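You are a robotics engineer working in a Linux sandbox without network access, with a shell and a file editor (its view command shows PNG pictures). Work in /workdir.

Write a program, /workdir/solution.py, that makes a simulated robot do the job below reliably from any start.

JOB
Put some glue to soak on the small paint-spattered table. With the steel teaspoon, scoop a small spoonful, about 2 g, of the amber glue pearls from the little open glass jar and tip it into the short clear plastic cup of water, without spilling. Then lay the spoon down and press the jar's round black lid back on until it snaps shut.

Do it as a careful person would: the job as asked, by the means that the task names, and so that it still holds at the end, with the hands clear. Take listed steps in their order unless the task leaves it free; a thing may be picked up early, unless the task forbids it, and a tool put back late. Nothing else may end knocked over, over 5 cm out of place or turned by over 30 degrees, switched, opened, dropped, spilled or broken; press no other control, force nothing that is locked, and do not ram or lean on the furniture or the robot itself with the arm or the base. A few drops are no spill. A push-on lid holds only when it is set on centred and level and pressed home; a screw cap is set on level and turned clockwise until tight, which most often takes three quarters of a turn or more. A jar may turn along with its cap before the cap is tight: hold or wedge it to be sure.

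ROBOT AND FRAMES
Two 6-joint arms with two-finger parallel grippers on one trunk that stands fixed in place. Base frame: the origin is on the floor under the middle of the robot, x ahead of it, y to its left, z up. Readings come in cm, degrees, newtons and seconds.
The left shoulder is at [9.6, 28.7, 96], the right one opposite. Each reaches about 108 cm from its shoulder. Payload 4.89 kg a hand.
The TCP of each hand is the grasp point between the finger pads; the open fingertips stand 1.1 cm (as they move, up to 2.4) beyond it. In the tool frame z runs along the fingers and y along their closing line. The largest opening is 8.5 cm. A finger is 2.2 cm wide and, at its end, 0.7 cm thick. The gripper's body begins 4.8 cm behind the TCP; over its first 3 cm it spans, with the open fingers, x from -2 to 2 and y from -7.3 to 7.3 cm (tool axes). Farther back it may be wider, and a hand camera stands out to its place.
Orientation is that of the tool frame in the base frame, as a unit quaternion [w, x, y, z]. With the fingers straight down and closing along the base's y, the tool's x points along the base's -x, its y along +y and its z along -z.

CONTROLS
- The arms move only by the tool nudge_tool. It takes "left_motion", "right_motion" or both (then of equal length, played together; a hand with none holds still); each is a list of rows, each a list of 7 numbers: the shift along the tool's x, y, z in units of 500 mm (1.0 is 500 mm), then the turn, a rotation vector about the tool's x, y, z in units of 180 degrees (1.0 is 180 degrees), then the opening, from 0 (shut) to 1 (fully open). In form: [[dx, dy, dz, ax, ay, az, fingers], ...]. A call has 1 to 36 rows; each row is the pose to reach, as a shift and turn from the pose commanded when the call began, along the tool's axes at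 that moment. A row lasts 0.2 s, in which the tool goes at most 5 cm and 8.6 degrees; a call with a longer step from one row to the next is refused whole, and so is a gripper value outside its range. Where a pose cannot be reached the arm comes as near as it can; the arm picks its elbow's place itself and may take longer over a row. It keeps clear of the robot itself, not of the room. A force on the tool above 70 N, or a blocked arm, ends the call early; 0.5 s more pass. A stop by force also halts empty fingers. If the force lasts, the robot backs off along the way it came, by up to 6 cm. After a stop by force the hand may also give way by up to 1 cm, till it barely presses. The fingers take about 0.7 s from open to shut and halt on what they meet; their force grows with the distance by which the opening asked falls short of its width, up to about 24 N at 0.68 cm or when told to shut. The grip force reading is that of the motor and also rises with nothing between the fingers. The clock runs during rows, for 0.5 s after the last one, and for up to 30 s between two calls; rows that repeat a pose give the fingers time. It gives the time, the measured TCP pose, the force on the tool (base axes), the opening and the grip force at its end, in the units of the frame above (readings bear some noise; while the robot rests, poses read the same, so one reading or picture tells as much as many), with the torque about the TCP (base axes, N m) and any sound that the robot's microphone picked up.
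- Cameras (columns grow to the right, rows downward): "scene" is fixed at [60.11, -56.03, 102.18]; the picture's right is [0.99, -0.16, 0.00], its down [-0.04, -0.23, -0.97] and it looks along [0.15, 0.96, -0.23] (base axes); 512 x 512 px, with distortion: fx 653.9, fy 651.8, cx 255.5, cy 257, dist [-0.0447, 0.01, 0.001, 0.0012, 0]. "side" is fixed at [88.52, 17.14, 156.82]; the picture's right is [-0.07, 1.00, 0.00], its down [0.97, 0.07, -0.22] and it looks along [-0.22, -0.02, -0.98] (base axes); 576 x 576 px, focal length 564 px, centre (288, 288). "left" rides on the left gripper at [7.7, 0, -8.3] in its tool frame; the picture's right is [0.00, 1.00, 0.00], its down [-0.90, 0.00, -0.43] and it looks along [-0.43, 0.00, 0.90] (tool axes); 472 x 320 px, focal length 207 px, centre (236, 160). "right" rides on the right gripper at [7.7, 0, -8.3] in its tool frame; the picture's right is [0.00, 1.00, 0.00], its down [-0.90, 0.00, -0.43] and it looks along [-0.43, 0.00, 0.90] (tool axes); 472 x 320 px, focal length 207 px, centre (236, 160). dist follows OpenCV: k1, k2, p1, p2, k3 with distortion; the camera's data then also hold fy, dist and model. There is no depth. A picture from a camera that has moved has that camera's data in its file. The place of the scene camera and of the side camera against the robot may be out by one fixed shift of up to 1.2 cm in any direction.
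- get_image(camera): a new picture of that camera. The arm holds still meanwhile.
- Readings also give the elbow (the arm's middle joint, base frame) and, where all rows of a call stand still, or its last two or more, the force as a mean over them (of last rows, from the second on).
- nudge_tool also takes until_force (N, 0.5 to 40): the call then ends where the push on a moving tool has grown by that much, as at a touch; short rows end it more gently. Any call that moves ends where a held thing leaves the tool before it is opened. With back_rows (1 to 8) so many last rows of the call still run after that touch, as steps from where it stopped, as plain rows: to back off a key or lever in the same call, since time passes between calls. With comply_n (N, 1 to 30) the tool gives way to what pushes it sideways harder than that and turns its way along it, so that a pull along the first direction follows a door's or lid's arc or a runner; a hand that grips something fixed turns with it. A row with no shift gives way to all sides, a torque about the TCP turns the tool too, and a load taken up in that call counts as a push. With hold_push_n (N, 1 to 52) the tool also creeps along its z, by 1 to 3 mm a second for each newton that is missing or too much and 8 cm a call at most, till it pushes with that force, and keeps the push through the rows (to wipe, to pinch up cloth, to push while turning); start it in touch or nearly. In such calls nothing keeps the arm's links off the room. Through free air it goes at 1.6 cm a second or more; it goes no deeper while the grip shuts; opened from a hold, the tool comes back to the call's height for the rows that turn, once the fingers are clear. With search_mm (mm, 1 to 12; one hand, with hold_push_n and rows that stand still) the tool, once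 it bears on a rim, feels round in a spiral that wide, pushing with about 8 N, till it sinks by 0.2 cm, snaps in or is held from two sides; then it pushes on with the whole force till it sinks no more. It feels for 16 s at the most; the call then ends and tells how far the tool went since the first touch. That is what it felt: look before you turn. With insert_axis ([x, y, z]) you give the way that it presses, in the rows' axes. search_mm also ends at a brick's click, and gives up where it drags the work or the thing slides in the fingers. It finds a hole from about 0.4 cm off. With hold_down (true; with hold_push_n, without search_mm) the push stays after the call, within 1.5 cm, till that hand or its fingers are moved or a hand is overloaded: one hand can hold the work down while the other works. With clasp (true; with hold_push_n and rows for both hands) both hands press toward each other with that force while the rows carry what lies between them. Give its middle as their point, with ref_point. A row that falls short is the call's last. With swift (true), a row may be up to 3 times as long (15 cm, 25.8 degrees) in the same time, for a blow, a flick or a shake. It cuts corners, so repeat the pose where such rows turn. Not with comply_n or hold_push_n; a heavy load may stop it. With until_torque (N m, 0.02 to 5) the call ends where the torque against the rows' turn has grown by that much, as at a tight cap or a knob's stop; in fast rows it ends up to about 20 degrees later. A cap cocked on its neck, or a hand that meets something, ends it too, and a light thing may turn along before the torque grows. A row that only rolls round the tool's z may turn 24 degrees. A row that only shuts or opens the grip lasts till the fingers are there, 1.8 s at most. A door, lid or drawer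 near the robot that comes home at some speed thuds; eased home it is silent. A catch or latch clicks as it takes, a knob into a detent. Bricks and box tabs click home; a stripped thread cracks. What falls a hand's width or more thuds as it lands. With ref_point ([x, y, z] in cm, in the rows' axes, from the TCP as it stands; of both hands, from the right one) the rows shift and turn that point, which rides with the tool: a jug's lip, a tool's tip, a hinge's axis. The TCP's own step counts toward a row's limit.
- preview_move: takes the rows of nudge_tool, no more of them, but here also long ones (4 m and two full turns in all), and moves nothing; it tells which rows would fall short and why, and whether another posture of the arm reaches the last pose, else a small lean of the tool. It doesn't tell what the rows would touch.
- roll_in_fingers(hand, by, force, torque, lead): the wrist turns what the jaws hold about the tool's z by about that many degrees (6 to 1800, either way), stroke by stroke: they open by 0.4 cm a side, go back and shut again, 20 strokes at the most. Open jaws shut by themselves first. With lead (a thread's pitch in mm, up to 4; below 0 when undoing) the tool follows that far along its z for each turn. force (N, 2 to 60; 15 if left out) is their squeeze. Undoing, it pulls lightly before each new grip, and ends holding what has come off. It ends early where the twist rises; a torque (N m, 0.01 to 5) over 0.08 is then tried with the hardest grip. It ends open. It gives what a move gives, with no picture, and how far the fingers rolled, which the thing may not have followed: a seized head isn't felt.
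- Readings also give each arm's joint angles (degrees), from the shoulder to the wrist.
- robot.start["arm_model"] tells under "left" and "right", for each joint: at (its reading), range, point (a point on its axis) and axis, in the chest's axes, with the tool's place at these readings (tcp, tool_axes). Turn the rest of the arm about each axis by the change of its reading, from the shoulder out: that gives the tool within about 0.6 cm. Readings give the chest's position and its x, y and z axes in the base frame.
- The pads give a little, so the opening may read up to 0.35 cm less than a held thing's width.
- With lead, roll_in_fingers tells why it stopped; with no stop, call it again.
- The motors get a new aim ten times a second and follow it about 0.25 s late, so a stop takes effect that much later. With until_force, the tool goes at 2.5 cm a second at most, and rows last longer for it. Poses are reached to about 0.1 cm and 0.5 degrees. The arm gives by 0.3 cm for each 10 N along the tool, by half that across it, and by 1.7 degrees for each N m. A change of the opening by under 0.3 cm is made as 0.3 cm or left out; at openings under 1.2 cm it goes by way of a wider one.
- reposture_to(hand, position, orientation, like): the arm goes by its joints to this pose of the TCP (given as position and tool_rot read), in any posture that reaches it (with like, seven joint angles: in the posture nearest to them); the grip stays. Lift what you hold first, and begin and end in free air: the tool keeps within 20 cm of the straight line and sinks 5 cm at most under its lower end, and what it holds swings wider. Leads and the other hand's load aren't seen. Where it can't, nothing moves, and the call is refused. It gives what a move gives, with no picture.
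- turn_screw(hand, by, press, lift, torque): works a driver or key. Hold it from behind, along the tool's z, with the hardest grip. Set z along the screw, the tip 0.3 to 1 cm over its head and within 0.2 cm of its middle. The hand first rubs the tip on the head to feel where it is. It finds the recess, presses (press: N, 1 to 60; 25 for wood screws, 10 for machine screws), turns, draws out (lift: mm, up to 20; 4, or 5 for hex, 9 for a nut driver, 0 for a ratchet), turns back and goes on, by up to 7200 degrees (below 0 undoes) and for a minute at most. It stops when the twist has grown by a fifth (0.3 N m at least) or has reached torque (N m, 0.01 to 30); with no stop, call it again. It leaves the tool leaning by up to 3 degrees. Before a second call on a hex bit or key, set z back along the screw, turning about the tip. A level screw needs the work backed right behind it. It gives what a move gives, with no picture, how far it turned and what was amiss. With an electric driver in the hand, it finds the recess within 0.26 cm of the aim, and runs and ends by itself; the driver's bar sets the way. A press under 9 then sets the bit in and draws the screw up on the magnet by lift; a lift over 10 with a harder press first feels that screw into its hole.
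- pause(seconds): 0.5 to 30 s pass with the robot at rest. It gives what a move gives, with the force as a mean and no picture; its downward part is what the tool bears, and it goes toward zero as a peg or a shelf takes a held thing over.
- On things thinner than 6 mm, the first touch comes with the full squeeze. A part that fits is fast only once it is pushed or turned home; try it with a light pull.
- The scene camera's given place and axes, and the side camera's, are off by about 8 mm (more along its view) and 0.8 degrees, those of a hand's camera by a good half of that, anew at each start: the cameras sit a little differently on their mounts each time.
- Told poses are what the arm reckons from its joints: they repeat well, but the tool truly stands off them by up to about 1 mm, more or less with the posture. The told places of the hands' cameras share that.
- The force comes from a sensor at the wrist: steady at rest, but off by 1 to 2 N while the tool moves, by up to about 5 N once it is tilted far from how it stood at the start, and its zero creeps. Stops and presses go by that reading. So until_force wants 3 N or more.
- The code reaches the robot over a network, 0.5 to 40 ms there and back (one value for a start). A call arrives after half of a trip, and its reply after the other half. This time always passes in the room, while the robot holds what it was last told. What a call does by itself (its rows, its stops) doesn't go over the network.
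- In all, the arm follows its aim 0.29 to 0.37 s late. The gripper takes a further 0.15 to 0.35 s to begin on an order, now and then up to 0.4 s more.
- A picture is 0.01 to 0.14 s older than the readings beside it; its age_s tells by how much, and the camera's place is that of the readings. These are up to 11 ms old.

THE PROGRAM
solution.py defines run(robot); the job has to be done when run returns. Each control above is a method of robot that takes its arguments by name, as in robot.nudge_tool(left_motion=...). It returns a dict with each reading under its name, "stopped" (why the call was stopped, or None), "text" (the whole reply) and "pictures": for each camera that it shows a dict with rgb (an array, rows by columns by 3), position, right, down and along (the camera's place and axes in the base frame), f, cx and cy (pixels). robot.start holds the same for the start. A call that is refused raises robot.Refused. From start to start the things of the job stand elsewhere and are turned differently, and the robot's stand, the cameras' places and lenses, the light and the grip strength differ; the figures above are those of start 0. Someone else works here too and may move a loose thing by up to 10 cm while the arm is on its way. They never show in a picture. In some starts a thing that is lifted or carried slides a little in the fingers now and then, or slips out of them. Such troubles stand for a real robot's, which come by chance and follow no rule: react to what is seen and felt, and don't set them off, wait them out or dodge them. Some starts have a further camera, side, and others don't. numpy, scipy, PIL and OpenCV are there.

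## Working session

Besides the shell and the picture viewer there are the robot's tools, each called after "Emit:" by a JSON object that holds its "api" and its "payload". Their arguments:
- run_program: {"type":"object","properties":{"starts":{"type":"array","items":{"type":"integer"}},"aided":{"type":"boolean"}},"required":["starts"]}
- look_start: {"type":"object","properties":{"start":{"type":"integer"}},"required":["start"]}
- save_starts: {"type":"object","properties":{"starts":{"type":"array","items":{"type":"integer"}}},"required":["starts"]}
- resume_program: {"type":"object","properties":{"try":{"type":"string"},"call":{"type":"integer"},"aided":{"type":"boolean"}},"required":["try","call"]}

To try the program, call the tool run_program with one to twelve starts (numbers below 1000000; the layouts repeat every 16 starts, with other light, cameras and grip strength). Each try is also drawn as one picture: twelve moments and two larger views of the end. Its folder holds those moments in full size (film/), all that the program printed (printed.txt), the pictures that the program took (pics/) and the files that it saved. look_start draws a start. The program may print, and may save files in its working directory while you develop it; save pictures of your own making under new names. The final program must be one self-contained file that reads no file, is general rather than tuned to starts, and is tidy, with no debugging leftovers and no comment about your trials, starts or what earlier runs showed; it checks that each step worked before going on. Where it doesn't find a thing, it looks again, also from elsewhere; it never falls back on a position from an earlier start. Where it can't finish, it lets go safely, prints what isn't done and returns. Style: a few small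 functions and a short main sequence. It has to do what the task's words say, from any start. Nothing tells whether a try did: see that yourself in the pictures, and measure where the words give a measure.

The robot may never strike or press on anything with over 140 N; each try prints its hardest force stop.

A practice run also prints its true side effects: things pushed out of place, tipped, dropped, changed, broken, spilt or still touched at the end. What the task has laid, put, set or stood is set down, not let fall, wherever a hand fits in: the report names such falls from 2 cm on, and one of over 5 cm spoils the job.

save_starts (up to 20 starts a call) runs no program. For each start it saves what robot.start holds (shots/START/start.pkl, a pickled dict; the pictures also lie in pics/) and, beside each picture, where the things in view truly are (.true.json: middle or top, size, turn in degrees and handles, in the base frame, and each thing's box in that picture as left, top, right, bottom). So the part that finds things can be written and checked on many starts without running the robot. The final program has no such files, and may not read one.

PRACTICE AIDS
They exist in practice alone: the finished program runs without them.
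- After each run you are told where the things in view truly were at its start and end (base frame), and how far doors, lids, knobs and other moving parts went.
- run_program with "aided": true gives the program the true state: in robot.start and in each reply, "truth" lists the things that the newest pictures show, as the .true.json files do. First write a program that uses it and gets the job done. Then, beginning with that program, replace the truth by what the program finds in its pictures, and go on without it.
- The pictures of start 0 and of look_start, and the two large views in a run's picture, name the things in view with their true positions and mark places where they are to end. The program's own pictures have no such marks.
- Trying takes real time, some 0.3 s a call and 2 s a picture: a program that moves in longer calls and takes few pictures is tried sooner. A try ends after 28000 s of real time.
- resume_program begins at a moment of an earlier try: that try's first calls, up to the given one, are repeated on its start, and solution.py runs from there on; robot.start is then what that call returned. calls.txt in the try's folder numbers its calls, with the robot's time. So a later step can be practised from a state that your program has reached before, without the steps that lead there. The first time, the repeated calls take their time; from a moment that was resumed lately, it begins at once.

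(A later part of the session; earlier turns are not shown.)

Emit:
{"api": "run_program", "payload": {"starts": [80,82,84,90,92,95], "aided": true}}

```text
start 80: the program ran to its end; ended at 319 s after 159 calls; force stops 0; side effects: none; picture: runs/047_start80/film.png
truly, at the start (base frame, cm): teaspoon middle [87.2, 32.5, 67.1], turned 25.0 degrees; glue pearls jar middle [77.7, 21.0, 68.5], turned -48.0 degrees; plastic water cup middle [78.0, 11.0, 69.9], turned -90.0 degrees; square-headed lily slat middle [60.6, 65.9, 98.2], turned 0.0 degrees; pale lily slat middle [69.1, 65.9, 98.1], turned 0.0 degrees; coppered lily slat middle [52.5, 65.9, 97.9], turned 0.0 degrees; grape slat middle [77.9, 65.9, 98.0], turned 0.0 degrees; paint rag middle [78.3, 45.6, 67.9], its own corners [[70.0, 44.1, 65.7], [83.7, 41.1, 66.4], [86.0, 46.0, 66.4], [73.0, 49.4, 66.1]], 36% lying open; rinsing mug middle [86.0, 52.4, 69.6], turned 135.0 degrees; plastic palette middle [89.3, 37.0, 66.2], turned -90.0 degrees
truly, at the end (base frame, cm): teaspoon middle [88.2, 28.1, 66.7], turned 10.0 degrees; glue pearls jar middle [77.7, 21.0, 68.5], turned -48.0 degrees; plastic water cup middle [78.0, 11.0, 69.9], turned -90.0 degrees; glue pearls lid middle [93.0, 19.0, 66.6], turned -90.0 degrees; plastic palette middle [89.9, 39.3, 66.2], turned -82.0 degrees; fine brush middle [100.9, 17.7, 66.2], turned 94.0 degrees; paint rag middle [78.3, 45.5, 67.9], its own corners [[70.0, 42.9, 65.7], [83.7, 41.4, 66.4], [86.0, 46.0, 66.5], [73.0, 49.4, 66.1]], 37% lying open; fine brush middle [102.8, 15.4, 66.4], turned 87.0 degrees; green earth paint pot middle [109.6, 25.6, 70.6], turned -88.0 degrees; fine brush middle [104.3, 14.9, 66.3], turned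 87.0 degrees; dark blue paint pot middle [109.6, 33.3, 70.6], turned -92.0 degrees; violet pot lid middle [109.6, 19.7, 73.6], turned -91.0 degrees; rinsing mug middle [86.0, 52.4, 69.6], turned 135.0 degrees; violet paint pot middle [109.6, 19.7, 70.6], turned -91.0 degrees; fine brush middle [105.5, 13.2, 66.3], turned 87.0 degrees; red paint pot middle [109.6, 39.2, 70.6], turned -89.0 degrees

start 82: the program ran to its end; ended at 241 s after 108 calls; force stops 0; side effects: none; picture: runs/047_start82/film.png
truly, at the start (base frame, cm): teaspoon middle [76.3, 35.3, 67.1], turned 160.0 degrees; glue pearls jar middle [67.3, 21.2, 68.5], turned -92.0 degrees; plastic water cup middle [68.0, 11.0, 69.9], turned -90.0 degrees; pale lily slat middle [59.1, 65.9, 98.1], turned 0.0 degrees; grape slat middle [67.9, 65.9, 98.0], turned 0.0 degrees; square-headed lily slat middle [50.6, 65.9, 98.2], turned 0.0 degrees; coppered lily slat middle [42.5, 65.9, 97.9], turned 0.0 degrees; paint rag middle [68.3, 45.6, 67.9], its own corners [[60.0, 44.1, 65.7], [73.7, 41.1, 66.4], [76.0, 46.0, 66.4], [63.0, 49.4, 66.1]], 36% lying open; water lily slat middle [34.5, 65.9, 97.9], turned 0.0 degrees; rinsing mug middle [76.0, 52.4, 69.6], turned 135.0 degrees; laurel slat middle [26.8, 65.8, 97.6], turned 0.0 degrees; plastic palette middle [79.3, 37.0, 66.2], turned -90.0 degrees; picture card middle [98.8, 41.8, 84.5], turned -90.0 degrees; fine brush middle [98.0, 37.3, 84.9], turned 77.0 degrees; silvered olive slat middle [19.0, 65.8, 97.5], turned 0.0 degrees; wicker basket middle [99.2, 41.1, 79.2], turned -88.0 degrees
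truly, at the end (base frame, cm): teaspoon middle [77.6, 35.5, 67.1], turned 164.0 degrees; glue pearls jar middle [67.3, 21.2, 68.5], turned -92.0 degrees; plastic water cup middle [68.0, 11.0, 69.9], turned -90.0 degrees; plastic palette middle [79.9, 36.7, 66.2], turned -89.0 degrees; paint rag middle [68.3, 45.5, 67.9], its own corners [[60.0, 43.8, 65.7], [73.7, 41.0, 66.4], [76.0, 46.0, 66.4], [63.0, 49.4, 66.1]], 37% lying open; rinsing mug middle [76.0, 52.4, 69.6], turned 135.0 degrees; glue pearls lid middle [83.0, 19.0, 66.6], turned -90.0 degrees; fine brush middle [98.0, 37.3, 84.9], turned 77.0 degrees; dark blue pot lid middle [99.6, 33.3, 73.6], turned -92.0 degrees; dark blue paint pot middle [99.6, 33.3, 70.6], turned -92.0 degrees; wicker basket middle [99.2, 41.1, 79.2], turned -88.0 degrees; red paint pot middle [99.6, 39.2, 70.6], turned -89.0 degrees; picture card middle [98.8, 41.8, 84.5], turned -90.0 degrees; green earth pot lid middle [99.6, 25.6, 73.6], turned -88.0 degrees; white pot lid middle [99.6, 45.2, 73.6], turned -91.0 degrees; fine brush middle [90.9, 17.7, 66.2], turned 94.0 degrees

start 84: the program ran to its end; ended at 241 s after 107 calls; force stops 0; side effects: none; picture: runs/047_start84/film.png
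truly, at the start (base frame, cm): teaspoon middle [78.8, 36.0, 67.0], turned 18.0 degrees; glue pearls jar middle [71.7, 22.8, 68.5], turned 72.0 degrees; plastic water cup middle [73.4, 12.7, 69.9], turned -173.0 degrees; pale lily slat middle [64.1, 65.9, 98.1], turned 0.0 degrees; grape slat middle [72.9, 65.9, 98.0], turned 0.0 degrees; square-headed lily slat middle [55.6, 65.9, 98.2], turned 0.0 degrees; coppered lily slat middle [47.5, 65.9, 97.9], turned 0.0 degrees; paint rag middle [73.3, 45.6, 67.9], its own corners [[65.0, 44.1, 65.7], [78.7, 41.1, 66.4], [81.0, 46.0, 66.4], [68.0, 49.4, 66.1]], 36% lying open; rinsing mug middle [81.0, 52.4, 69.6], turned 135.0 degrees; plastic palette middle [84.3, 37.0, 66.2], turned -90.0 degrees; fine brush middle [103.0, 37.3, 84.9], turned 77.0 degrees; picture card middle [103.8, 41.8, 84.5], turned -90.0 degrees; wicker basket middle [104.2, 41.1, 79.2], turned -88.0 degrees; glue pearls lid middle [88.0, 19.0, 66.6], turned -90.0 degrees; raw sienna pot lid middle [104.6, 51.1, 73.6], turned -88.0 degrees
truly, at the end (base frame, cm): teaspoon middle [75.2, 38.6, 66.8], turned 63.0 degrees; glue pearls jar middle [71.7, 22.8, 68.5], turned 72.0 degrees; plastic water cup middle [73.4, 12.7, 69.9], turned -173.0 degrees; paint rag middle [72.8, 46.2, 67.8], its own corners [[64.2, 41.9, 65.5], [77.8, 44.0, 66.1], [80.9, 45.9, 66.9], [67.8, 49.3, 66.1]], 36% lying open; plastic palette middle [84.4, 37.4, 66.2], turned -87.0 degrees; rinsing mug middle [81.0, 52.4, 69.6], turned 135.0 degrees; glue pearls lid middle [88.0, 19.0, 66.6], turned -90.0 degrees; fine brush middle [103.0, 37.3, 84.9], turned 77.0 degrees; red pot lid middle [104.6, 39.2, 73.6], turned -89.0 degrees; picture card middle [103.8, 41.8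, 84.5], turned -90.0 degrees; dark blue pot lid middle [104.6, 33.3, 73.6], turned -92.0 degrees; wicker basket middle [104.2, 41.1, 79.2], turned -88.0 degrees; red paint pot middle [104.6, 39.2, 70.6], turned -89.0 degrees; fine brush middle [95.9, 17.7, 66.2], turned 94.0 degrees; dark blue paint pot middle [104.6, 33.3, 70.6], turned -92.0 degrees; white paint pot middle [104.6, 45.2, 70.6], turned -91.0 degrees

start 90: the program ran to its end; ended at 258 s after 107 calls; force stops 0; side effects: none; picture: runs/047_start90/film.png
truly, at the start (base frame, cm): teaspoon middle [80.5, 37.1, 67.1], turned 99.0 degrees; glue pearls jar middle [70.0, 22.0, 68.5], turned -90.0 degrees; plastic water cup middle [72.6, 11.6, 69.9], turned -32.0 degrees; square-headed lily slat middle [50.6, 65.9, 98.2], turned 0.0 degrees; coppered lily slat middle [42.5, 65.9, 97.9], turned 0.0 degrees; pale lily slat middle [59.1, 65.9, 98.1], turned 0.0 degrees; water lily slat middle [34.5, 65.9, 97.9], turned 0.0 degrees; grape slat middle [67.9, 65.9, 98.0], turned 0.0 degrees; paint rag middle [68.3, 45.6, 67.9], its own corners [[60.0, 44.1, 65.7], [73.7, 41.1, 66.4], [76.0, 46.0, 66.4], [63.0, 49.4, 66.1]], 36% lying open; laurel slat middle [26.8, 65.8, 97.6], turned 0.0 degrees; glue pearls lid middle [83.0, 19.0, 66.6], turned -90.0 degrees; rinsing mug middle [76.0, 52.4, 69.6], turned 135.0 degrees; chrome maulstick middle [88.0, -1.2, 59.1], turned -90.0 degrees; plastic palette middle [79.3, 37.0, 66.2], turned -90.0 degrees
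truly, at the end (base frame, cm): teaspoon middle [76.9, 33.9, 67.1], turned 154.0 degrees; glue pearls jar middle [70.0, 22.0, 68.5], turned -90.0 degrees; plastic water cup middle [72.6, 11.6, 69.9], turned -32.0 degrees; plastic palette middle [79.3, 36.5, 66.2], turned -88.0 degrees; paint rag middle [68.3, 45.4, 67.9], its own corners [[60.1, 44.2, 65.7], [73.4, 40.3, 66.4], [76.0, 46.0, 66.4], [63.0, 49.4, 66.1]], 37% lying open; glue pearls lid middle [83.0, 19.0, 66.6], turned -90.0 degrees; rinsing mug middle [76.0, 52.4, 69.6], turned 135.0 degrees; fine brush middle [97.8, 37.4, 84.9], turned 77.0 degrees; dark blue pot lid middle [99.6, 33.3, 73.6], turned -92.0 degrees; dark blue paint pot middle [99.6, 33.3, 70.6], turned -92.0 degrees; red paint pot middle [99.6, 39.2, 70.6], turned -89.0 degrees; fine brush middle [90.9, 17.7, 66.2], turned 94.0 degrees; wicker basket middle [99.2, 41.1, 79.2], turned -88.0 degrees; green earth pot lid middle [99.6, 25.6, 73.6], turned -88.0 degrees; picture card middle [98.9, 41.8, 84.5], turned -90.0 degrees; green earth paint pot middle [99.6, 25.6, 70.6], turned -88.0 degrees

start 92: the program ran to its end; ended at 262 s after 107 calls; force stops 0; side effects: none; picture: runs/047_start92/film.png
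truly, at the start (base frame, cm): teaspoon middle [88.4, 36.6, 67.1], turned 56.0 degrees; glue pearls jar middle [70.3, 22.6, 68.5], turned -30.0 degrees; plastic water cup middle [74.4, 11.2, 69.9], turned -74.0 degrees; coppered lily slat middle [47.5, 65.9, 97.9], turned 0.0 degrees; square-headed lily slat middle [55.6, 65.9, 98.2], turned 0.0 degrees; water lily slat middle [39.5, 65.9, 97.9], turned 0.0 degrees; pale lily slat middle [64.1, 65.9, 98.1], turned 0.0 degrees; laurel slat middle [31.8, 65.8, 97.6], turned 0.0 degrees; paint rag middle [73.3, 45.6, 67.9], its own corners [[65.0, 44.1, 65.7], [78.7, 41.1, 66.4], [81.0, 46.0, 66.4], [68.0, 49.4, 66.1]], 36% lying open; grape slat middle [72.9, 65.9, 98.0], turned 0.0 degrees; silvered olive slat middle [24.0, 65.8, 97.5], turned 0.0 degrees; glue pearls lid middle [88.0, 19.0, 66.6], turned -90.0 degrees; chrome maulstick middle [93.0, -1.2, 59.1], turned -90.0 degrees; olive slat middle [16.3, 65.8, 97.5], turned 0.0 degrees
truly, at the end (base frame, cm): teaspoon middle [83.6, 37.2, 67.1], turned 110.0 degrees; glue pearls jar middle [70.3, 22.6, 68.5], turned -30.0 degrees; plastic water cup middle [74.4, 11.2, 69.9], turned -74.0 degrees; plastic palette middle [84.0, 36.8, 66.2], turned -86.0 degrees; paint rag middle [73.3, 45.5, 67.8], its own corners [[64.9, 44.3, 65.8], [78.4, 40.3, 66.4], [81.0, 46.0, 66.4], [68.0, 49.4, 66.1]], 37% lying open; rinsing mug middle [81.0, 52.4, 69.6], turned 135.0 degrees; glue pearls lid middle [88.0, 19.0, 66.6], turned -90.0 degrees; dark blue pot lid middle [104.6, 33.3, 73.6], turned -92.0 degrees; fine brush middle [103.7, 37.4, 84.9], turned 80.0 degrees; wicker basket middle [104.2, 41.1, 79.2], turned -88.0 degrees; red paint pot middle [104.6,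 39.2, 70.6], turned -89.0 degrees; dark blue paint pot middle [104.6, 33.3, 70.6], turned -92.0 degrees; picture card middle [104.3, 41.9, 84.5], turned -86.0 degrees; white paint pot middle [104.6, 45.2, 70.6], turned -91.0 degrees; green earth pot lid middle [104.6, 25.6, 73.6], turned -88.0 degrees; green earth paint pot middle [104.6, 25.6, 70.6], turned -88.0 degrees

start 95: the program ran to its end; ended at 265 s after 107 calls; force stops 0; side effects: picture card tipped; picture card was pushed out of place; brush was pushed out of place; picture: runs/047_start95/film.png
truly, at the start (base frame, cm): teaspoon middle [89.4, 41.7, 67.2], turned -68.0 degrees; glue pearls jar middle [76.4, 24.7, 68.5], turned -157.0 degrees; plastic water cup middle [71.3, 14.1, 69.9], turned 169.0 degrees; square-headed lily slat middle [55.6, 70.9, 98.2], turned 0.0 degrees; coppered lily slat middle [47.5, 70.9, 97.9], turned 0.0 degrees; pale lily slat middle [64.1, 70.9, 98.1], turned 0.0 degrees; paint rag middle [73.4, 50.6, 67.9], its own corners [[65.0, 49.1, 65.7], [78.7, 46.1, 66.4], [81.0, 51.0, 66.4], [68.0, 54.4, 66.1]], 36% lying open; water lily slat middle [39.5, 70.9, 97.9], turned 0.0 degrees; grape slat middle [72.9, 70.9, 98.0], turned 0.0 degrees; rinsing mug middle [81.0, 57.4, 69.6], turned 135.0 degrees; plastic palette middle [84.3, 42.0, 66.2], turned -90.0 degrees
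truly, at the end (base frame, cm): teaspoon middle [81.5, 43.5, 67.1], turned -130.0 degrees; glue pearls jar middle [76.4, 24.7, 68.5], turned -157.0 degrees; plastic water cup middle [71.3, 14.1, 69.9], turned 169.0 degrees; plastic palette middle [84.5, 42.3, 66.2], turned -91.0 degrees; paint rag middle [73.4, 50.4, 67.9], its own corners [[65.1, 47.2, 65.7], [79.0, 46.8, 66.4], [81.0, 51.0, 66.4], [68.0, 54.4, 66.1]], 38% lying open; rinsing mug middle [81.0, 57.4, 69.6], turned 135.0 degrees; wicker basket middle [104.0, 46.1, 79.2], turned -88.0 degrees; red paint pot middle [104.6, 44.2, 70.6], turned -89.0 degrees; dark blue pot lid middle [104.6, 38.2, 73.6], turned -92.0 degrees; glue pearls lid middle [88.0, 24.0, 66.6], turned -90.0 degrees; white paint pot middle [104.6, 50.2, 70.6], turned -91.0 degrees; dark blue paint pot middle [104.6, 38.2, 70.6], turned -92.0 degrees; raw sienna paint pot middle [104.6, 56.1, 70.6], turned -88.0 degrees; green earth pot lid middle [104.6, 30.6, 73.6], turned -88.0 degrees; green earth paint pot middle [104.6, 30.6, 70.6], turned -88.0 degrees; speckled pot tray middle [107.6, 47.2, 67.3], turned -90.0 degrees
```

```bash
cd /workdir; cp dev/final_044.py solution.py; for s in 80 82 84 90 92 95; do echo == $s; grep -E "BEFORE|GEN|SEEN|SHORT|find_spoon|feel" runs/047_start$s/log.txt | python3 -c "
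import sys,re
o=[]
for l in sys.stdin:
    if 'BEFORE' in l: o.append('\nT'+l.split()[3]+' h'+(re.findall(r'-?[\d.]+(?:e[+-]\d+)?',l[l.find('['):])+['']*4)[3] if '[' in l else '\nT'+l.split()[3])
    elif 'feel' in l: o.append('%s%s/z%s'%(l.split()[3][0],l.split()[4],re.search(r'([\d.]+) *\] ',l)[1]))
    elif 'find_spoon' in l: o.append(l[l.rfind('['):].strip())
    else: o.append(' '.join(l.split()[1:]))
print(*o)"; done
```

```text
== 80
[1.1, 0.9, 0.65] 
T1 h25. Tw1.41/z69. Tw0.27/z69.5 GEN 0.65 
T177 h19. [0.8, 0.54, 0.77] SEEN [ 0.06 -0.08 0. -0.11 0. 0. ] Tw1.86/z69.2 Fw0.30/z68.9 
T13 h5. Tw1.48/z69.1 Tw0.30/z69.1 GEN 0.65 
T177 h-5. [0.49, 0.58, 0.5] [0.51, 0.68, 0.56] SEEN [ 15.32 -11.3 0. 254.2 0. -1. ] Tw1.86/z69.3 Tw0.30/z69. 
T18 h-14. Tw1.48/z68.7 Tw0.30/z68.9 GEN 0.3 
T18 h1. Tw1.48/z69.1 Tw0.00/z69.4 GEN 0.0 
T18 h4. Tw1.48/z69.1 Tw0.00/z69.4 GEN 0.0 
T18 h6. Tw1.48/z69. Tw0.00/z69.4 GEN 0.0 
T18
== 82
[0.93, 0.76, 0.51] 
T1 h160. Tw1.44/z69.1 Tw0.00/z69.8 GEN 0.59 
T13 h166. Tw1.48/z69.1 Tw0.33/z69.3 GEN 0.33 
T18 h152. Tw1.48/z69.1 Tw0.33/z69.3 GEN 0.33 
T18 h164. Tw1.48/z69.1 Tw0.70/z69.2 GEN 0.7 
T18 h162. Tw1.48/z69.1 Tw0.70/z69.2 GEN 0.67 
T18 h160. Tw1.48/z69.1 Tw0.33/z69.1 GEN 0.33 
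T13 h172. Tw1.48/z69.1 Tw0.33/z69.3 GEN 0.33 
T13 h159. Tw1.48/z69.1 Tw0.00/z69.8 GEN 0.0 
T1
== 84
[0.88, 0.62, 0.5] 
T1 h18. Tw1.41/z69. Tw0.65/z69.4 GEN 0.65 
T13 h25. Tw1.48/z69. Tw0.65/z69.3 GEN 0.65 
T13 h31. Tw1.48/z69. Tw0.65/z69.3 GEN 0.65 
T13 h38. Tw1.48/z69. Tw0.61/z69.4 GEN 0.65 
T14 h45. Tw1.48/z69. Tw0.65/z69.3 GEN 0.65 
T17 h51. Tw1.48/z69. Tw0.27/z69.2 GEN 0.27 
T4 h56. Tw1.48/z69. Tw0.61/z69.4 GEN 0.61 
T9 h60. Tw1.48/z69. Tw0.00/z69.5 GEN 0.61 
T18
== 90
[0.92, 0.83, 0.53] 
T1 h99. Tw1.39/z69.1 Tw0.65/z69.4 GEN 0.65 
T14 h106. Tw1.48/z69.1 Tw0.65/z69.4 GEN 0.65 
T13 h113. Tw1.48/z69.1 Tw0.65/z69.4 GEN 0.65 
T13 h120. Tw1.48/z69.1 Tw0.65/z69.4 GEN 0.65 
T13 h127. Tw1.48/z69.1 Tw0.65/z69.4 GEN 0.65 
T13 h134. Tw1.48/z69.1 Tw0.65/z69.4 GEN 0.65 
T13 h140. Tw1.48/z69.1 Tw0.65/z69.4 GEN 0.65 
T13 h147. Tw1.48/z69.1 Tw0.65/z69.4 GEN 0.65 
T13
== 92
[0.96, 0.94, 0.6] 
T1 h56. Tw1.44/z69.1 Tw0.65/z69.4 GEN 0.65 
T14 h62. Tw1.48/z69.1 Tw0.65/z69.6 GEN 0.65 
T14 h70. Tw1.48/z69.1 Tw0.65/z69.5 GEN 0.65 
T14 h77. Tw1.48/z69.1 Tw0.65/z69.4 GEN 0.65 
T14 h83. Tw1.48/z69.1 Tw0.65/z69.4 GEN 0.65 
T1 h90. Tw1.48/z69.1 Tw0.65/z69.4 GEN 0.65 
T14 h97. Tw1.48/z69.1 Tw0.65/z69.5 GEN 0.65 
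T14 h104. Tw1.48/z69.1 Tw0.65/z69.4 GEN 0.65 
T14
== 95
[0.74, 0.75, 0.45] 
T1 h-68. Tw1.41/z69.1 Tw0.32/z69.7 GEN 0.32 
T18 h-81. Tw1.47/z69.1 Tw0.72/z69.2 GEN 0.72 
T18 h-84. Tw1.47/z69.1 Tw0.72/z69.2 GEN 0.72 
T18 h-86. Tw1.47/z69.1 Tw0.72/z69.2 GEN 0.72 
T12 h-88. Tw1.47/z69.1 Tw0.32/z69.3 GEN 0.32 
T12 h-101. Tw1.47/z69.1 Tw0.32/z69.4 GEN 0.32 
T12 h-112. Tw1.47/z69. Tw0.32/z69.3 GEN 0.32 
T18 h-128. Tw1.47/z69. Tw0.72/z69.2 GEN 0.72 
T18
```

```bash
cd /workdir && wc -l dev/f.py && sed -n 1,420p dev/f.py
```

```text
830 dev/f.py
"""Spoon about 2 g of glue pearls into the cup of water, lay the spoon down and snap the lid onto the jar.

The left arm does the work and finds everything with its own camera. Lengths are in cm, angles in degrees.
"""
import contextlib
import itertools

import cv2
import numpy as np
from scipy.optimize import least_squares
from scipy.spatial.transform import Rotation

UP = np.array([0.0, 0.0, 1.0])
SHOULDER = np.array([9.6, 28.7])
PARK = np.array([48.0, -15.0, 108.0])   # the idle right hand waits here
TABLE_GUESS = 66.0                      # only seeds the measurement of the table's height
WORKSPACE = np.array([82.0, 28.0]), 24  # middle and half width of the area searched

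# Hand poses to look round from: x, y, z, heading, pitch.
LOOKOUTS = [(72, 27, 92, 180, 0), (80, 34, 89, 250, 0), (88, 38, 90, 270, 0), (82, 40, 90, 180, 15),
            (84, 28, 89, 180, 0), (86, 28, 90, 95, 0), (78, 20, 88, 110, 0), (70, 22, 88, 180, 20),
            (76, 26, 86, 180, -15)]
SECOND_LOOKOUTS = [(68, 36, 90, 180, 0), (74, 42, 90, 260, 0), (86, 42, 91, 230, 10), (88, 30, 90, 180, 10),
                   (86, 16, 90, 130, 10), (74, 12, 90, 100, 0), (66, 16, 90, 180, 0)]

FULL_WIDTH = 8.5                        # of the open fingers
FINGERTIP = 2.4                         # beyond the TCP, with the fingers nearly shut
# The hand's largest step and turn per row.
BRISK, GENTLE, SLOW = (3.5, 7.0), (1.2, 3.0), (0.5, 2.5)

# The spoon's frame: x toward the bowl, z up, origin on the surface that it lies on, under its middle.
SPOON_TIP = np.array([7.0, 0.0, 1.07])
SPOON_GRIP = np.array([-2.2, 0.0, 2.5])
SPOON_SPREAD = [0.3, 0.3, 0, 3, 0, 0]   # of the search for its pose on the table
# Stations of the spoon's tip: distance beyond the vessel's middle, height over the table, pitch.
CARRY, CHECK, ENTER = (2.5, 10.5, 12), (1.5, 7.5, 15), (1.5, 5.5, 25)
FARTHEST = (0.5, 11, -10)               # needs more reach than any station does, however the spoon has slid
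DIP = [(0.0, 4.5, 50), (-0.3, 3.8, 60), (-0.3, 1.3, 60)]
SWEEP = [(1.0, 1.1, 50), (2.3, 1.3, 38), (2.3, 2.8, 28), (1.9, 4.0, 26)]
TIP_BACK = [CARRY, CHECK, ENTER, (0.0, 4.5, 50), (0.0, 4.5, 75), (0.0, 8.0, 50), CARRY]
POUR = [(0.0, 9.3, 20), (-0.3, 8.3, 35), (-0.3, 7.5, 50), (-0.3, 7.3, 65), (-0.3, 7.3, 80)]
WITHDRAW = [(0.0, 10, 60), (1.0, 11, 35), CARRY]
DOSE, LEEWAY = 2.0, 0.3                 # grams
HEAP = 0.68                             # grams in a heap at the spoon's tip, per square of its length

LID_SEATED = 4.66                       # the lid's lower edge is below this height once it has sunk over the jar's lip


class Unfinished(Exception):
    """A step of the job cannot be completed."""


# ---------------------------------------------------------------- seeing

def blur(image, sigma):
    return cv2.GaussianBlur(image, (0, 0), sigma)


def slopes(image, sigma):
    """Gradient of log brightness per channel, as complex numbers (down + i * right)."""
    level = blur(np.log(image + 20), sigma)
    return np.gradient(level, axis=0) + 1j * np.gradient(level, axis=1)


def sample(image, pixels):
    pixels = pixels.astype(np.float32)
    return np.concatenate([cv2.remap(image, pixels[i:i + 30000], None, cv2.INTER_LINEAR)
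                           for i in range(0, len(pixels), 30000)])


class Camera:
    """The hand camera when it took a picture; `fix` is the shift and turn of its mount."""

    def __init__(self, picture, fix):
        axes = np.array([picture['right'], picture['down'], picture['along']]).T
        self.origin = picture['position'] + axes @ fix[:3]
        self.axes = axes @ Rotation.from_rotvec(fix[3:6]).as_matrix()
        self.focal = picture['f']
        self.middle = np.array([picture['cx'], picture['cy']]) - 0.5

    def project(self, points):
        q = (points - self.origin) @ self.axes
        return q[..., :2] / np.maximum(q[..., 2:], 0.1) * self.focal + self.middle

    def on_plane(self, pixels, z):
        rays = np.c_[(pixels - self.middle) / self.focal, np.ones(len(pixels))] @ self.axes.T
        return self.origin + rays * ((z - self.origin[2]) / rays[:, 2:])


class View(Camera):
    """A picture, less the rows that the fingers reach into, with the directions of its edges."""

    def __init__(self, picture, fix):
        super().__init__(picture, fix)
        self.rgb = picture['rgb'].astype(np.float32)
        self.clear = np.zeros(self.rgb.shape[:2], np.float32)
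        self.clear[2:185, 2:-2] = 1
        s = slopes(self.rgb, 0.7)
        edges = (s ** 2).mean(axis=2) / (blur((np.abs(s) ** 2).mean(axis=2), 1.5) + 0.04 ** 2) * self.clear
        self.edges = np.dstack([edges.real, edges.imag, self.clear]).astype(np.float32)


def calibrate(pictures):
    """The camera's fix and the table's height at which the table's pattern agrees in all pictures."""
    sift = cv2.SIFT_create(1000, contrastThreshold=0.02, enable_precise_upscale=True)
    marks = [sift.detectAndCompute(cv2.cvtColor(p['rgb'], cv2.COLOR_RGB2GRAY), None) for p in pictures]
    pairs = []
    for i, j in itertools.combinations(range(len(pictures)), 2):
        matches = cv2.BFMatcher().knnMatch(marks[i][1], marks[j][1], k=2)
        spots = [marks[i][0][a.queryIdx].pt + marks[j][0][a.trainIdx].pt
                 for a, b in matches if a.distance < 0.75 * b.distance]
        pairs.append((i, j, np.reshape(spots, (-1, 4))))

    def misfit(x):
        cameras = [Camera(p, x) for p in pictures]
        return np.concatenate([cameras[i].on_plane(spots[:, :2], x[6]) - cameras[j].on_plane(spots[:, 2:], x[6])
                               for i, j, spots in pairs])[:, :2]

    x = np.r_[np.zeros(6), TABLE_GUESS]
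    for scale in (0.5, 0.1, 0.04):
        near = np.linalg.norm(misfit(x), axis=1) < 8 * scale
        if near.sum() < 200:
            raise Unfinished('the table top was not found')
        x = least_squares(lambda x: misfit(x)[near].ravel(), x, loss='cauchy', f_scale=scale, x_scale='jac').x
    return x[:6], x[6]


def top_map(views, feature, centre, half, cell, z):
    """A feature of the views as seen from above on the plane at height z, averaged; and each cell's x, y."""
    steps = np.arange(-half, half, cell)
    x, y = np.meshgrid(centre[0] + steps, centre[1] + steps, indexing='ij')
    total = count = 0
    for view in views:
        pixels = view.project(np.dstack([x, y, np.full_like(x, z)]))
        seen = sample(view.clear, pixels)
        total, count = total + feature(sample(view.rgb, pixels), cell) * seen, count + seen
    return (total / np.maximum(count, min(len(views), 3))).astype(np.float32), np.dstack([x, y])


def white_line(image, cell):
    level = np.log(image.min(axis=2) + 20)
    window = np.ones((2 * round(0.45 / cell) + 1,) * 2)
    return np.minimum(cv2.morphologyEx(level, cv2.MORPH_TOPHAT, window), 0.6) * (level > 4.6)


def amber(image, cell):
    r, g, b = blur(image, 0.08 / cell).transpose(2, 0, 1)
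    return np.clip(((g - b) / (g + b + 10) - 0.25) * 5, 0, 1) * (r > g) * (r < 1.9 * g)


def plain_dark(image, cell):
    busy = blur(np.abs(slopes(image, 0.06 / cell)).mean(axis=2), 0.1 / cell) / cell
    tint = np.ptp(image, axis=2) / (image.mean(axis=2) + 20)
    return np.exp(-(busy / 0.5) ** 2 - (tint / 0.25) ** 2 - (image.mean(axis=2) / 90) ** 4)


def detail(image, cell):
    level = blur(np.log(image + 20), 0.1 / cell)
    return (level - blur(level, 1 / cell)).transpose(2, 0, 1)


def edge_match(views, outlines):
    """How well edges in the views run along each of the outlines (outlines x points x 3)."""
    total = count = 0
    for view in views:
        pixels = view.project(outlines)
        du, dv = np.moveaxis(np.gradient(pixels, axis=1), 2, 0)
        real, imag, seen = np.moveaxis(sample(view.edges, pixels), 2, 0)
        total += ((real * (du * du - dv * dv) - imag * 2 * du * dv) / (du * du + dv * dv + 1e-9)).mean(axis=1)
        count += seen.mean(axis=1)
    return np.maximum(total, 0) / np.maximum(count, 0.7 * min(len(views), 3))


def grid(*ranges):
    return np.stack(np.meshgrid(*ranges), axis=-1).reshape(-1, len(ranges))


def climb(score, tries, spread):
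    """The best parameters and their score, by a narrowing random search about the best tries."""
    rng = np.random.default_rng(0)
    for scale in (1, 1, 0.5, 0.25, 0.1):
        best = tries[np.argsort(-score(tries))[:30]]
        tries = np.vstack([best, *(best + rng.normal(size=(30, *best.shape)) * spread * scale)])
    scores = score(tries)
    return tries[scores.argmax()], scores.max()


def circles(centres, radius, z):
    ring = radius * np.exp(1j * np.linspace(0, 2 * np.pi, 90))
    return np.dstack([centres[:, :1] + ring.real, centres[:, 1:] + ring.imag, np.full((len(centres), 90), z)])


# Round things: what marks them, its height, rings (from, to, weight) to weigh it by, sharp rims (radius, height).
ROUND = {'cup': (white_line, 7.85, [(3.5, 3.9, 1), (3.0, 3.35, -0.5), (4.05, 4.4, -0.5)], [(3.5, 7.85), (3.88, 7.85)]),
         'jar': (amber, 2.3, [(1.0, 2.95, 0.7), (3.05, 4.0, -0.7)], [(3.38, 5.0), (3.3, 4.9), (3.22, 4.8)]),
         'lid': (plain_dark, 1.1, [(1.5, 3.4, 1), (3.5, 4.6, -2)], [(3.57, 1.05)])}


def find_round(views, name, table, centre, reach):
    """The x, y of the cup, jar or lid within reach of centre, or None."""
    feature, height, rings, rims = ROUND[name]
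    cell = 0.15 if reach > 8 else 0.08
    field, places = top_map(views, feature, centre, reach + 5, cell, table + height)
    n = int(5 / cell)
    radius = np.hypot(*np.mgrid[-n:n + 1, -n:n + 1]) * cell
    bands = [(np.clip(np.minimum(radius - a, b - radius) / cell + 0.5, 0, 1), weight) for a, b, weight in rings]
    score = cv2.filter2D(field, -1, sum(band * weight / band.sum() for band, weight in bands))[n:-n, n:-n]
    rough = places[n:-n, n:-n][np.unravel_index(score.argmax(), score.shape)]
    if score.max() < 0.17:
        return None

    def fit(tries):
        match = np.mean([edge_match(views, circles(tries, r, table + z)) for r, z in rims], axis=0)
        return match * np.exp(-((tries - rough) ** 2).sum(axis=1) / 2)

    return climb(fit, rough + np.mgrid[-1:1:0.08, -1:1:0.08].reshape(2, -1).T, 0.1)[0]


def spoon_outline():
    """One side of the handle and the rim of the bowl, in the spoon's frame."""
    u, t = np.linspace(-6.9, 2.5, 25), np.linspace(2.85, -2.85, 40)
    side = np.c_[u, np.interp(u, [-4, -1, 2.5], [0.38, 0.26, 0.2]),
                 np.interp(u, [-7, -4, -1, 1, 2.5], [0.2, 0.37, 1.07, 1.4, 1.4])]
    return side, np.c_[4.68 + 2.29 * np.cos(t), np.sin(t) * (1.41 - 0.14 * np.cos(t)), np.full(40, SPOON_TIP[2])]


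def spoon_match(views, place):
    """How well the spoon's outline shows when `place` maps its points to each try."""
    side, rim = spoon_outline()
    handle = (edge_match(views, place(side)) + edge_match(views, place(side * [1, -1, 1]))) / 2
    return np.sqrt(handle * edge_match(views, place(rim)))


def lying(poses):
    """Maps points of the spoon to where they are if it lies at these poses (x, y, z, heading, pitch, overturned)."""
    def place(points):
        height = np.where(poses[:, 5:], 1.58 - 0.05 * points[:, 0] - points[:, 2], points[:, 2])
        side = (points[:, 0] + 1j * height) * np.exp(-1j * np.radians(poses[:, 4:5]))
        plan = (side.real + 1j * points[:, 1]) * np.exp(1j * np.radians(poses[:, 3:4]))
        return poses[:, None, :3] + np.dstack([plan.real, plan.imag, side.imag])
    return place


def find_spoon(views, table, centre, reach, least):
    """The pose of the spoon on the table, or None. Unlike paint, polished steel looks different from each place."""
    cell, z = 0.15, table + 0.3
    mean, places = top_map(views, detail, centre, reach + 9, cell, z)
    square, _ = top_map(views, lambda image, cell: detail(image, cell) ** 2, centre, reach + 9, cell, z)
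    shine = blur(np.log(np.maximum(square - mean ** 2, 0).mean(axis=0) + 0.04 ** 2) / 2, 1)
    u, t = np.linspace(-6.6, 1.8, 8), np.exp(1j * np.linspace(-2.4, 2.4, 8))
    probes = np.r_[u, u + 1.3j * (-1) ** np.arange(8),
                   4.8 + 1.4 * t.real + 0.7j * t.imag, 4.8 + 3.2 * t.real + 2.4j * t.imag]

    def contrast(poses):
        cells = (lying(poses)(np.c_[probes.real, probes.imag, np.zeros(32)])[..., :2] - places[0, 0]) / cell
        handle, beside, bowl, around = sample(shine, cells[..., ::-1]).reshape(-1, 4, 8).mean(axis=2).T
        return np.sqrt(np.maximum(handle - beside, 0) * np.maximum(bowl - around, 0))

    steps = np.arange(-reach, reach, 0.5)
    tries = grid(centre[0] + steps, centre[1] + steps, z, np.arange(0, 360, 6), 0, 0)
    tries = tries[np.argsort(-np.concatenate([contrast(part) for part in np.array_split(tries, 30)]))[:4000]]
    pose, score = climb(lambda poses: np.sqrt(contrast(poses) * spoon_match(views, lying(poses))),
                        tries, SPOON_SPREAD)
    (_, upright), (other, overturned) = (climb(lambda poses: spoon_match(views, lying(poses)),
                                               np.r_[pose[:5], side][None], SPOON_SPREAD) for side in (0, 1))
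    if overturned > 1.07 * upright:
        pose, score = other, score * np.sqrt(overturned / upright)
    return pose if score > least else None


def find_leaning_spoon(views, table, jar):
    """The pose of the spoon with its bowl in the jar and its handle on the rim, or None."""
    rng = np.random.default_rng(0)
    ahead, aside, heading, pitch = rng.uniform([-4.5, -1.5, 0, 10], [-2, 1.5, 360, 40], (40000, 4)).T
    plan = complex(*jar) + (ahead + 1j * aside) * np.exp(1j * np.radians(heading))
    tries = np.c_[plan.real, plan.imag, table + 3.9 - (ahead + 3.6) * np.tan(np.radians(pitch)), heading, pitch, 0 * pitch]
    pose, score = climb(lambda poses: spoon_match(views, lying(poses)), tries, [0.2, 0.2, 0.2, 2, 2, 0])
    return pose if score > 0.41 else None


def refind_spoon(view, pose):
    """The spoon's pose if one close view shows it near this one, else None."""
    pose, score = climb(lambda poses: spoon_match([view], lying(poses)), pose[None], SPOON_SPREAD)
    return pose if score > 0.41 else None


def spoon_in_hand(position, rotation, grips):
    """Maps points of the spoon to where they are if a hand at this pose holds it in these grips (slide, pitch, yaw)."""
    frames = (rotation * downward(0).inv() * Rotation.from_euler('YZ', grips[:, 1:], degrees=True)).as_matrix()
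    return lambda points: position + (points - SPOON_GRIP - grips[:, None, :1] * [1, 0, 0]) @ frames.transpose(0, 2, 1)


def find_grip(view, change, position, rotation):
    """The held spoon's grip, or None. `change` is how much each pixel varied as the hand swayed: least on the spoon."""
    moving, rim, middle = change / (change + 15) * 3 - 1, spoon_outline()[1], np.array([4.7, 0, SPOON_TIP[2]])

    def fit(grips):
        def ring(size):
            return spoon_in_hand(position, rotation, grips)(middle + (rim - middle) * size)
        rise = [sample(moving, view.project(ring(0.98 + d))) - sample(moving, view.project(ring(0.98 - d)))
                for d in (0.04, 0.1, 0.25)]
        return np.mean(rise, axis=(0, 2)) + edge_match([view], ring(0.98)) / 2

    grip, score = climb(fit, grid(np.arange(-1.6, 3.5, 0.2), np.arange(-20, 31, 2), 0), [0.1, 1, 0.5])
    return grip if score > 0.8 else None


def grams_in_bowl(view, place):
    """The weight of the pearls in the spoon, from how far their heap reaches back from its tip."""
    along, across = np.meshgrid(np.arange(0.2, 3.4, 0.05), np.linspace(-0.8, 0.8, 33))
    points = place(SPOON_TIP + np.c_[-along.ravel(), across.ravel(), np.zeros(along.size)])
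    pearls = amber(sample(view.rgb, view.project(points).reshape(*along.shape, 2)), 0.05)
    disc = cv2.getStructuringElement(cv2.MORPH_ELLIPSE, (13, 13))
    heap = blur(cv2.morphologyEx(pearls, cv2.MORPH_CLOSE, disc), 2) > 0.3
    return HEAP * (3.2 * heap.mean()) ** 2


def has_shifted(before, now, point):
    """Whether the pattern that a held thing showed round a point has moved in the picture since."""
    column, row = before.project(point).astype(int)
    match = cv2.matchTemplate(now.rgb[row - 55:row + 55, column - 65:column + 65],
                              before.rgb[row - 30:row + 30, column - 40:column + 40], cv2.TM_CCOEFF_NORMED)
    return match.max() > match[22:29, 22:29].max() + 0.03


# ---------------------------------------------------------------- moving

def turned(heading, pitch=0.0):
    return Rotation.from_euler('ZY', [heading, pitch], degrees=True)


def downward(heading, pitch=0.0):
    """The fingers down and the camera toward the heading; pitch lowers the camera's side."""
    return turned(heading, pitch) * Rotation.from_euler('x', 180, degrees=True)


def fresh_pitch(heading):
    """How far the spoon points down in the fingers when gripped at this heading."""
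    return 4.5 + 4.5 * np.cos(np.radians(heading))


class Arm:
    """One arm with its camera. A pose is a position and a rotation of the TCP."""

    def __init__(self, robot, side):
        self.robot, self.side = robot, side
        self.opening, self.holding, self.snapped, self.pace, self.fix = 1.0, None, False, BRISK, np.zeros(6)
        self.read(robot.start)

    def read(self, reply):
        self.position = np.array(reply[self.side + '_position'], float)
        self.rotation = Rotation.from_quat(np.roll(reply[self.side + '_tool_rot'], -1))
        self.width = reply[self.side + '_width']
        self.snapped |= 'snap' in reply['text']
        self.fell_short = 'out of reach' in reply['text']
        if self.holding and self.width < self.opening * FULL_WIDTH + 0.12:
            self.holding = None

    def rows(self, poses):
        back = self.rotation.inv()
        rows = [np.r_[back.apply(p - self.position) / 50, (back * r).as_rotvec() / np.pi, self.opening].tolist()
                for p, r in poses]
        return {self.side + '_motion': rows}

    def send(self, poses, **options):
        reply = self.robot.nudge_tool(**self.rows(poses), **options)
        self.read(reply)
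        return reply['stopped']

    def path(self, stations, step, turn):
        p, r = self.position, self.rotation
        for position, rotation in stations:
            twist = (r.inv() * rotation).as_rotvec()
            n = int(max(np.linalg.norm(position - p) / step, np.degrees(np.linalg.norm(twist)) / turn)) + 1
            yield from ((p + (position - p) * k / n, r * Rotation.from_rotvec(twist * k / n)) for k in range(1, n + 1))
            p, r = position, rotation
        yield p, r

    def go(self, *stations, pace=None):
        """Move through free air in straight lines, as far as the arm reaches, even if the held thing slips out."""
        step, turn = pace or self.pace
        poses = list(self.path(stations, step, turn))
        while poses:
            part = poses[:min(36, int(170 / turn))]
            stopped, done = self.send(part), len(part)
            if stopped and 'left the tool' not in stopped:
                raise Unfinished('the arm was stopped: ' + stopped)
            if self.fell_short:
                return
            if stopped:
                gaps = [np.linalg.norm(p - self.position) + (r.inv() * self.rotation).magnitude() for p, r in part]
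                done = 1 + np.argmin(gaps)
            poses = list(self.path(poses[done:done + 1], step, turn))[:-1] + poses[done + 1:]

    def feel(self, position, force=4.0, step=0.3):
        """Move straight toward the position; True if something was touched on the way."""
        step = max(step, np.linalg.norm(position - self.position) / 33)
        return bool(self.send(list(self.path([(position, self.rotation)], step, 5)), until_force=force))

    def rise(self, height, pace=None):
        self.go((self.position + height * UP, self.rotation), pace=pace)

    def fingers(self, opening):
        self.opening, self.holding = opening, None
        self.send([(self.position, self.rotation)] * 5)

    def grip(self, name, opening, least, most):
        """Close the fingers; True if they stop at a width between least and most."""
        self.fingers(opening)
        if least < self.width < most:
            self.holding = name
        return self.holding == name

    def press(self, force, **options):
        """Push along the fingers; True if a snap has been heard by now."""
        self.send([(self.position, self.rotation)] * 10, hold_push_n=force, **options)
        return self.snapped

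    def reaches(self, *poses):
        return 'fall short' not in self.robot.preview_move(**self.rows(poses))['text']
```

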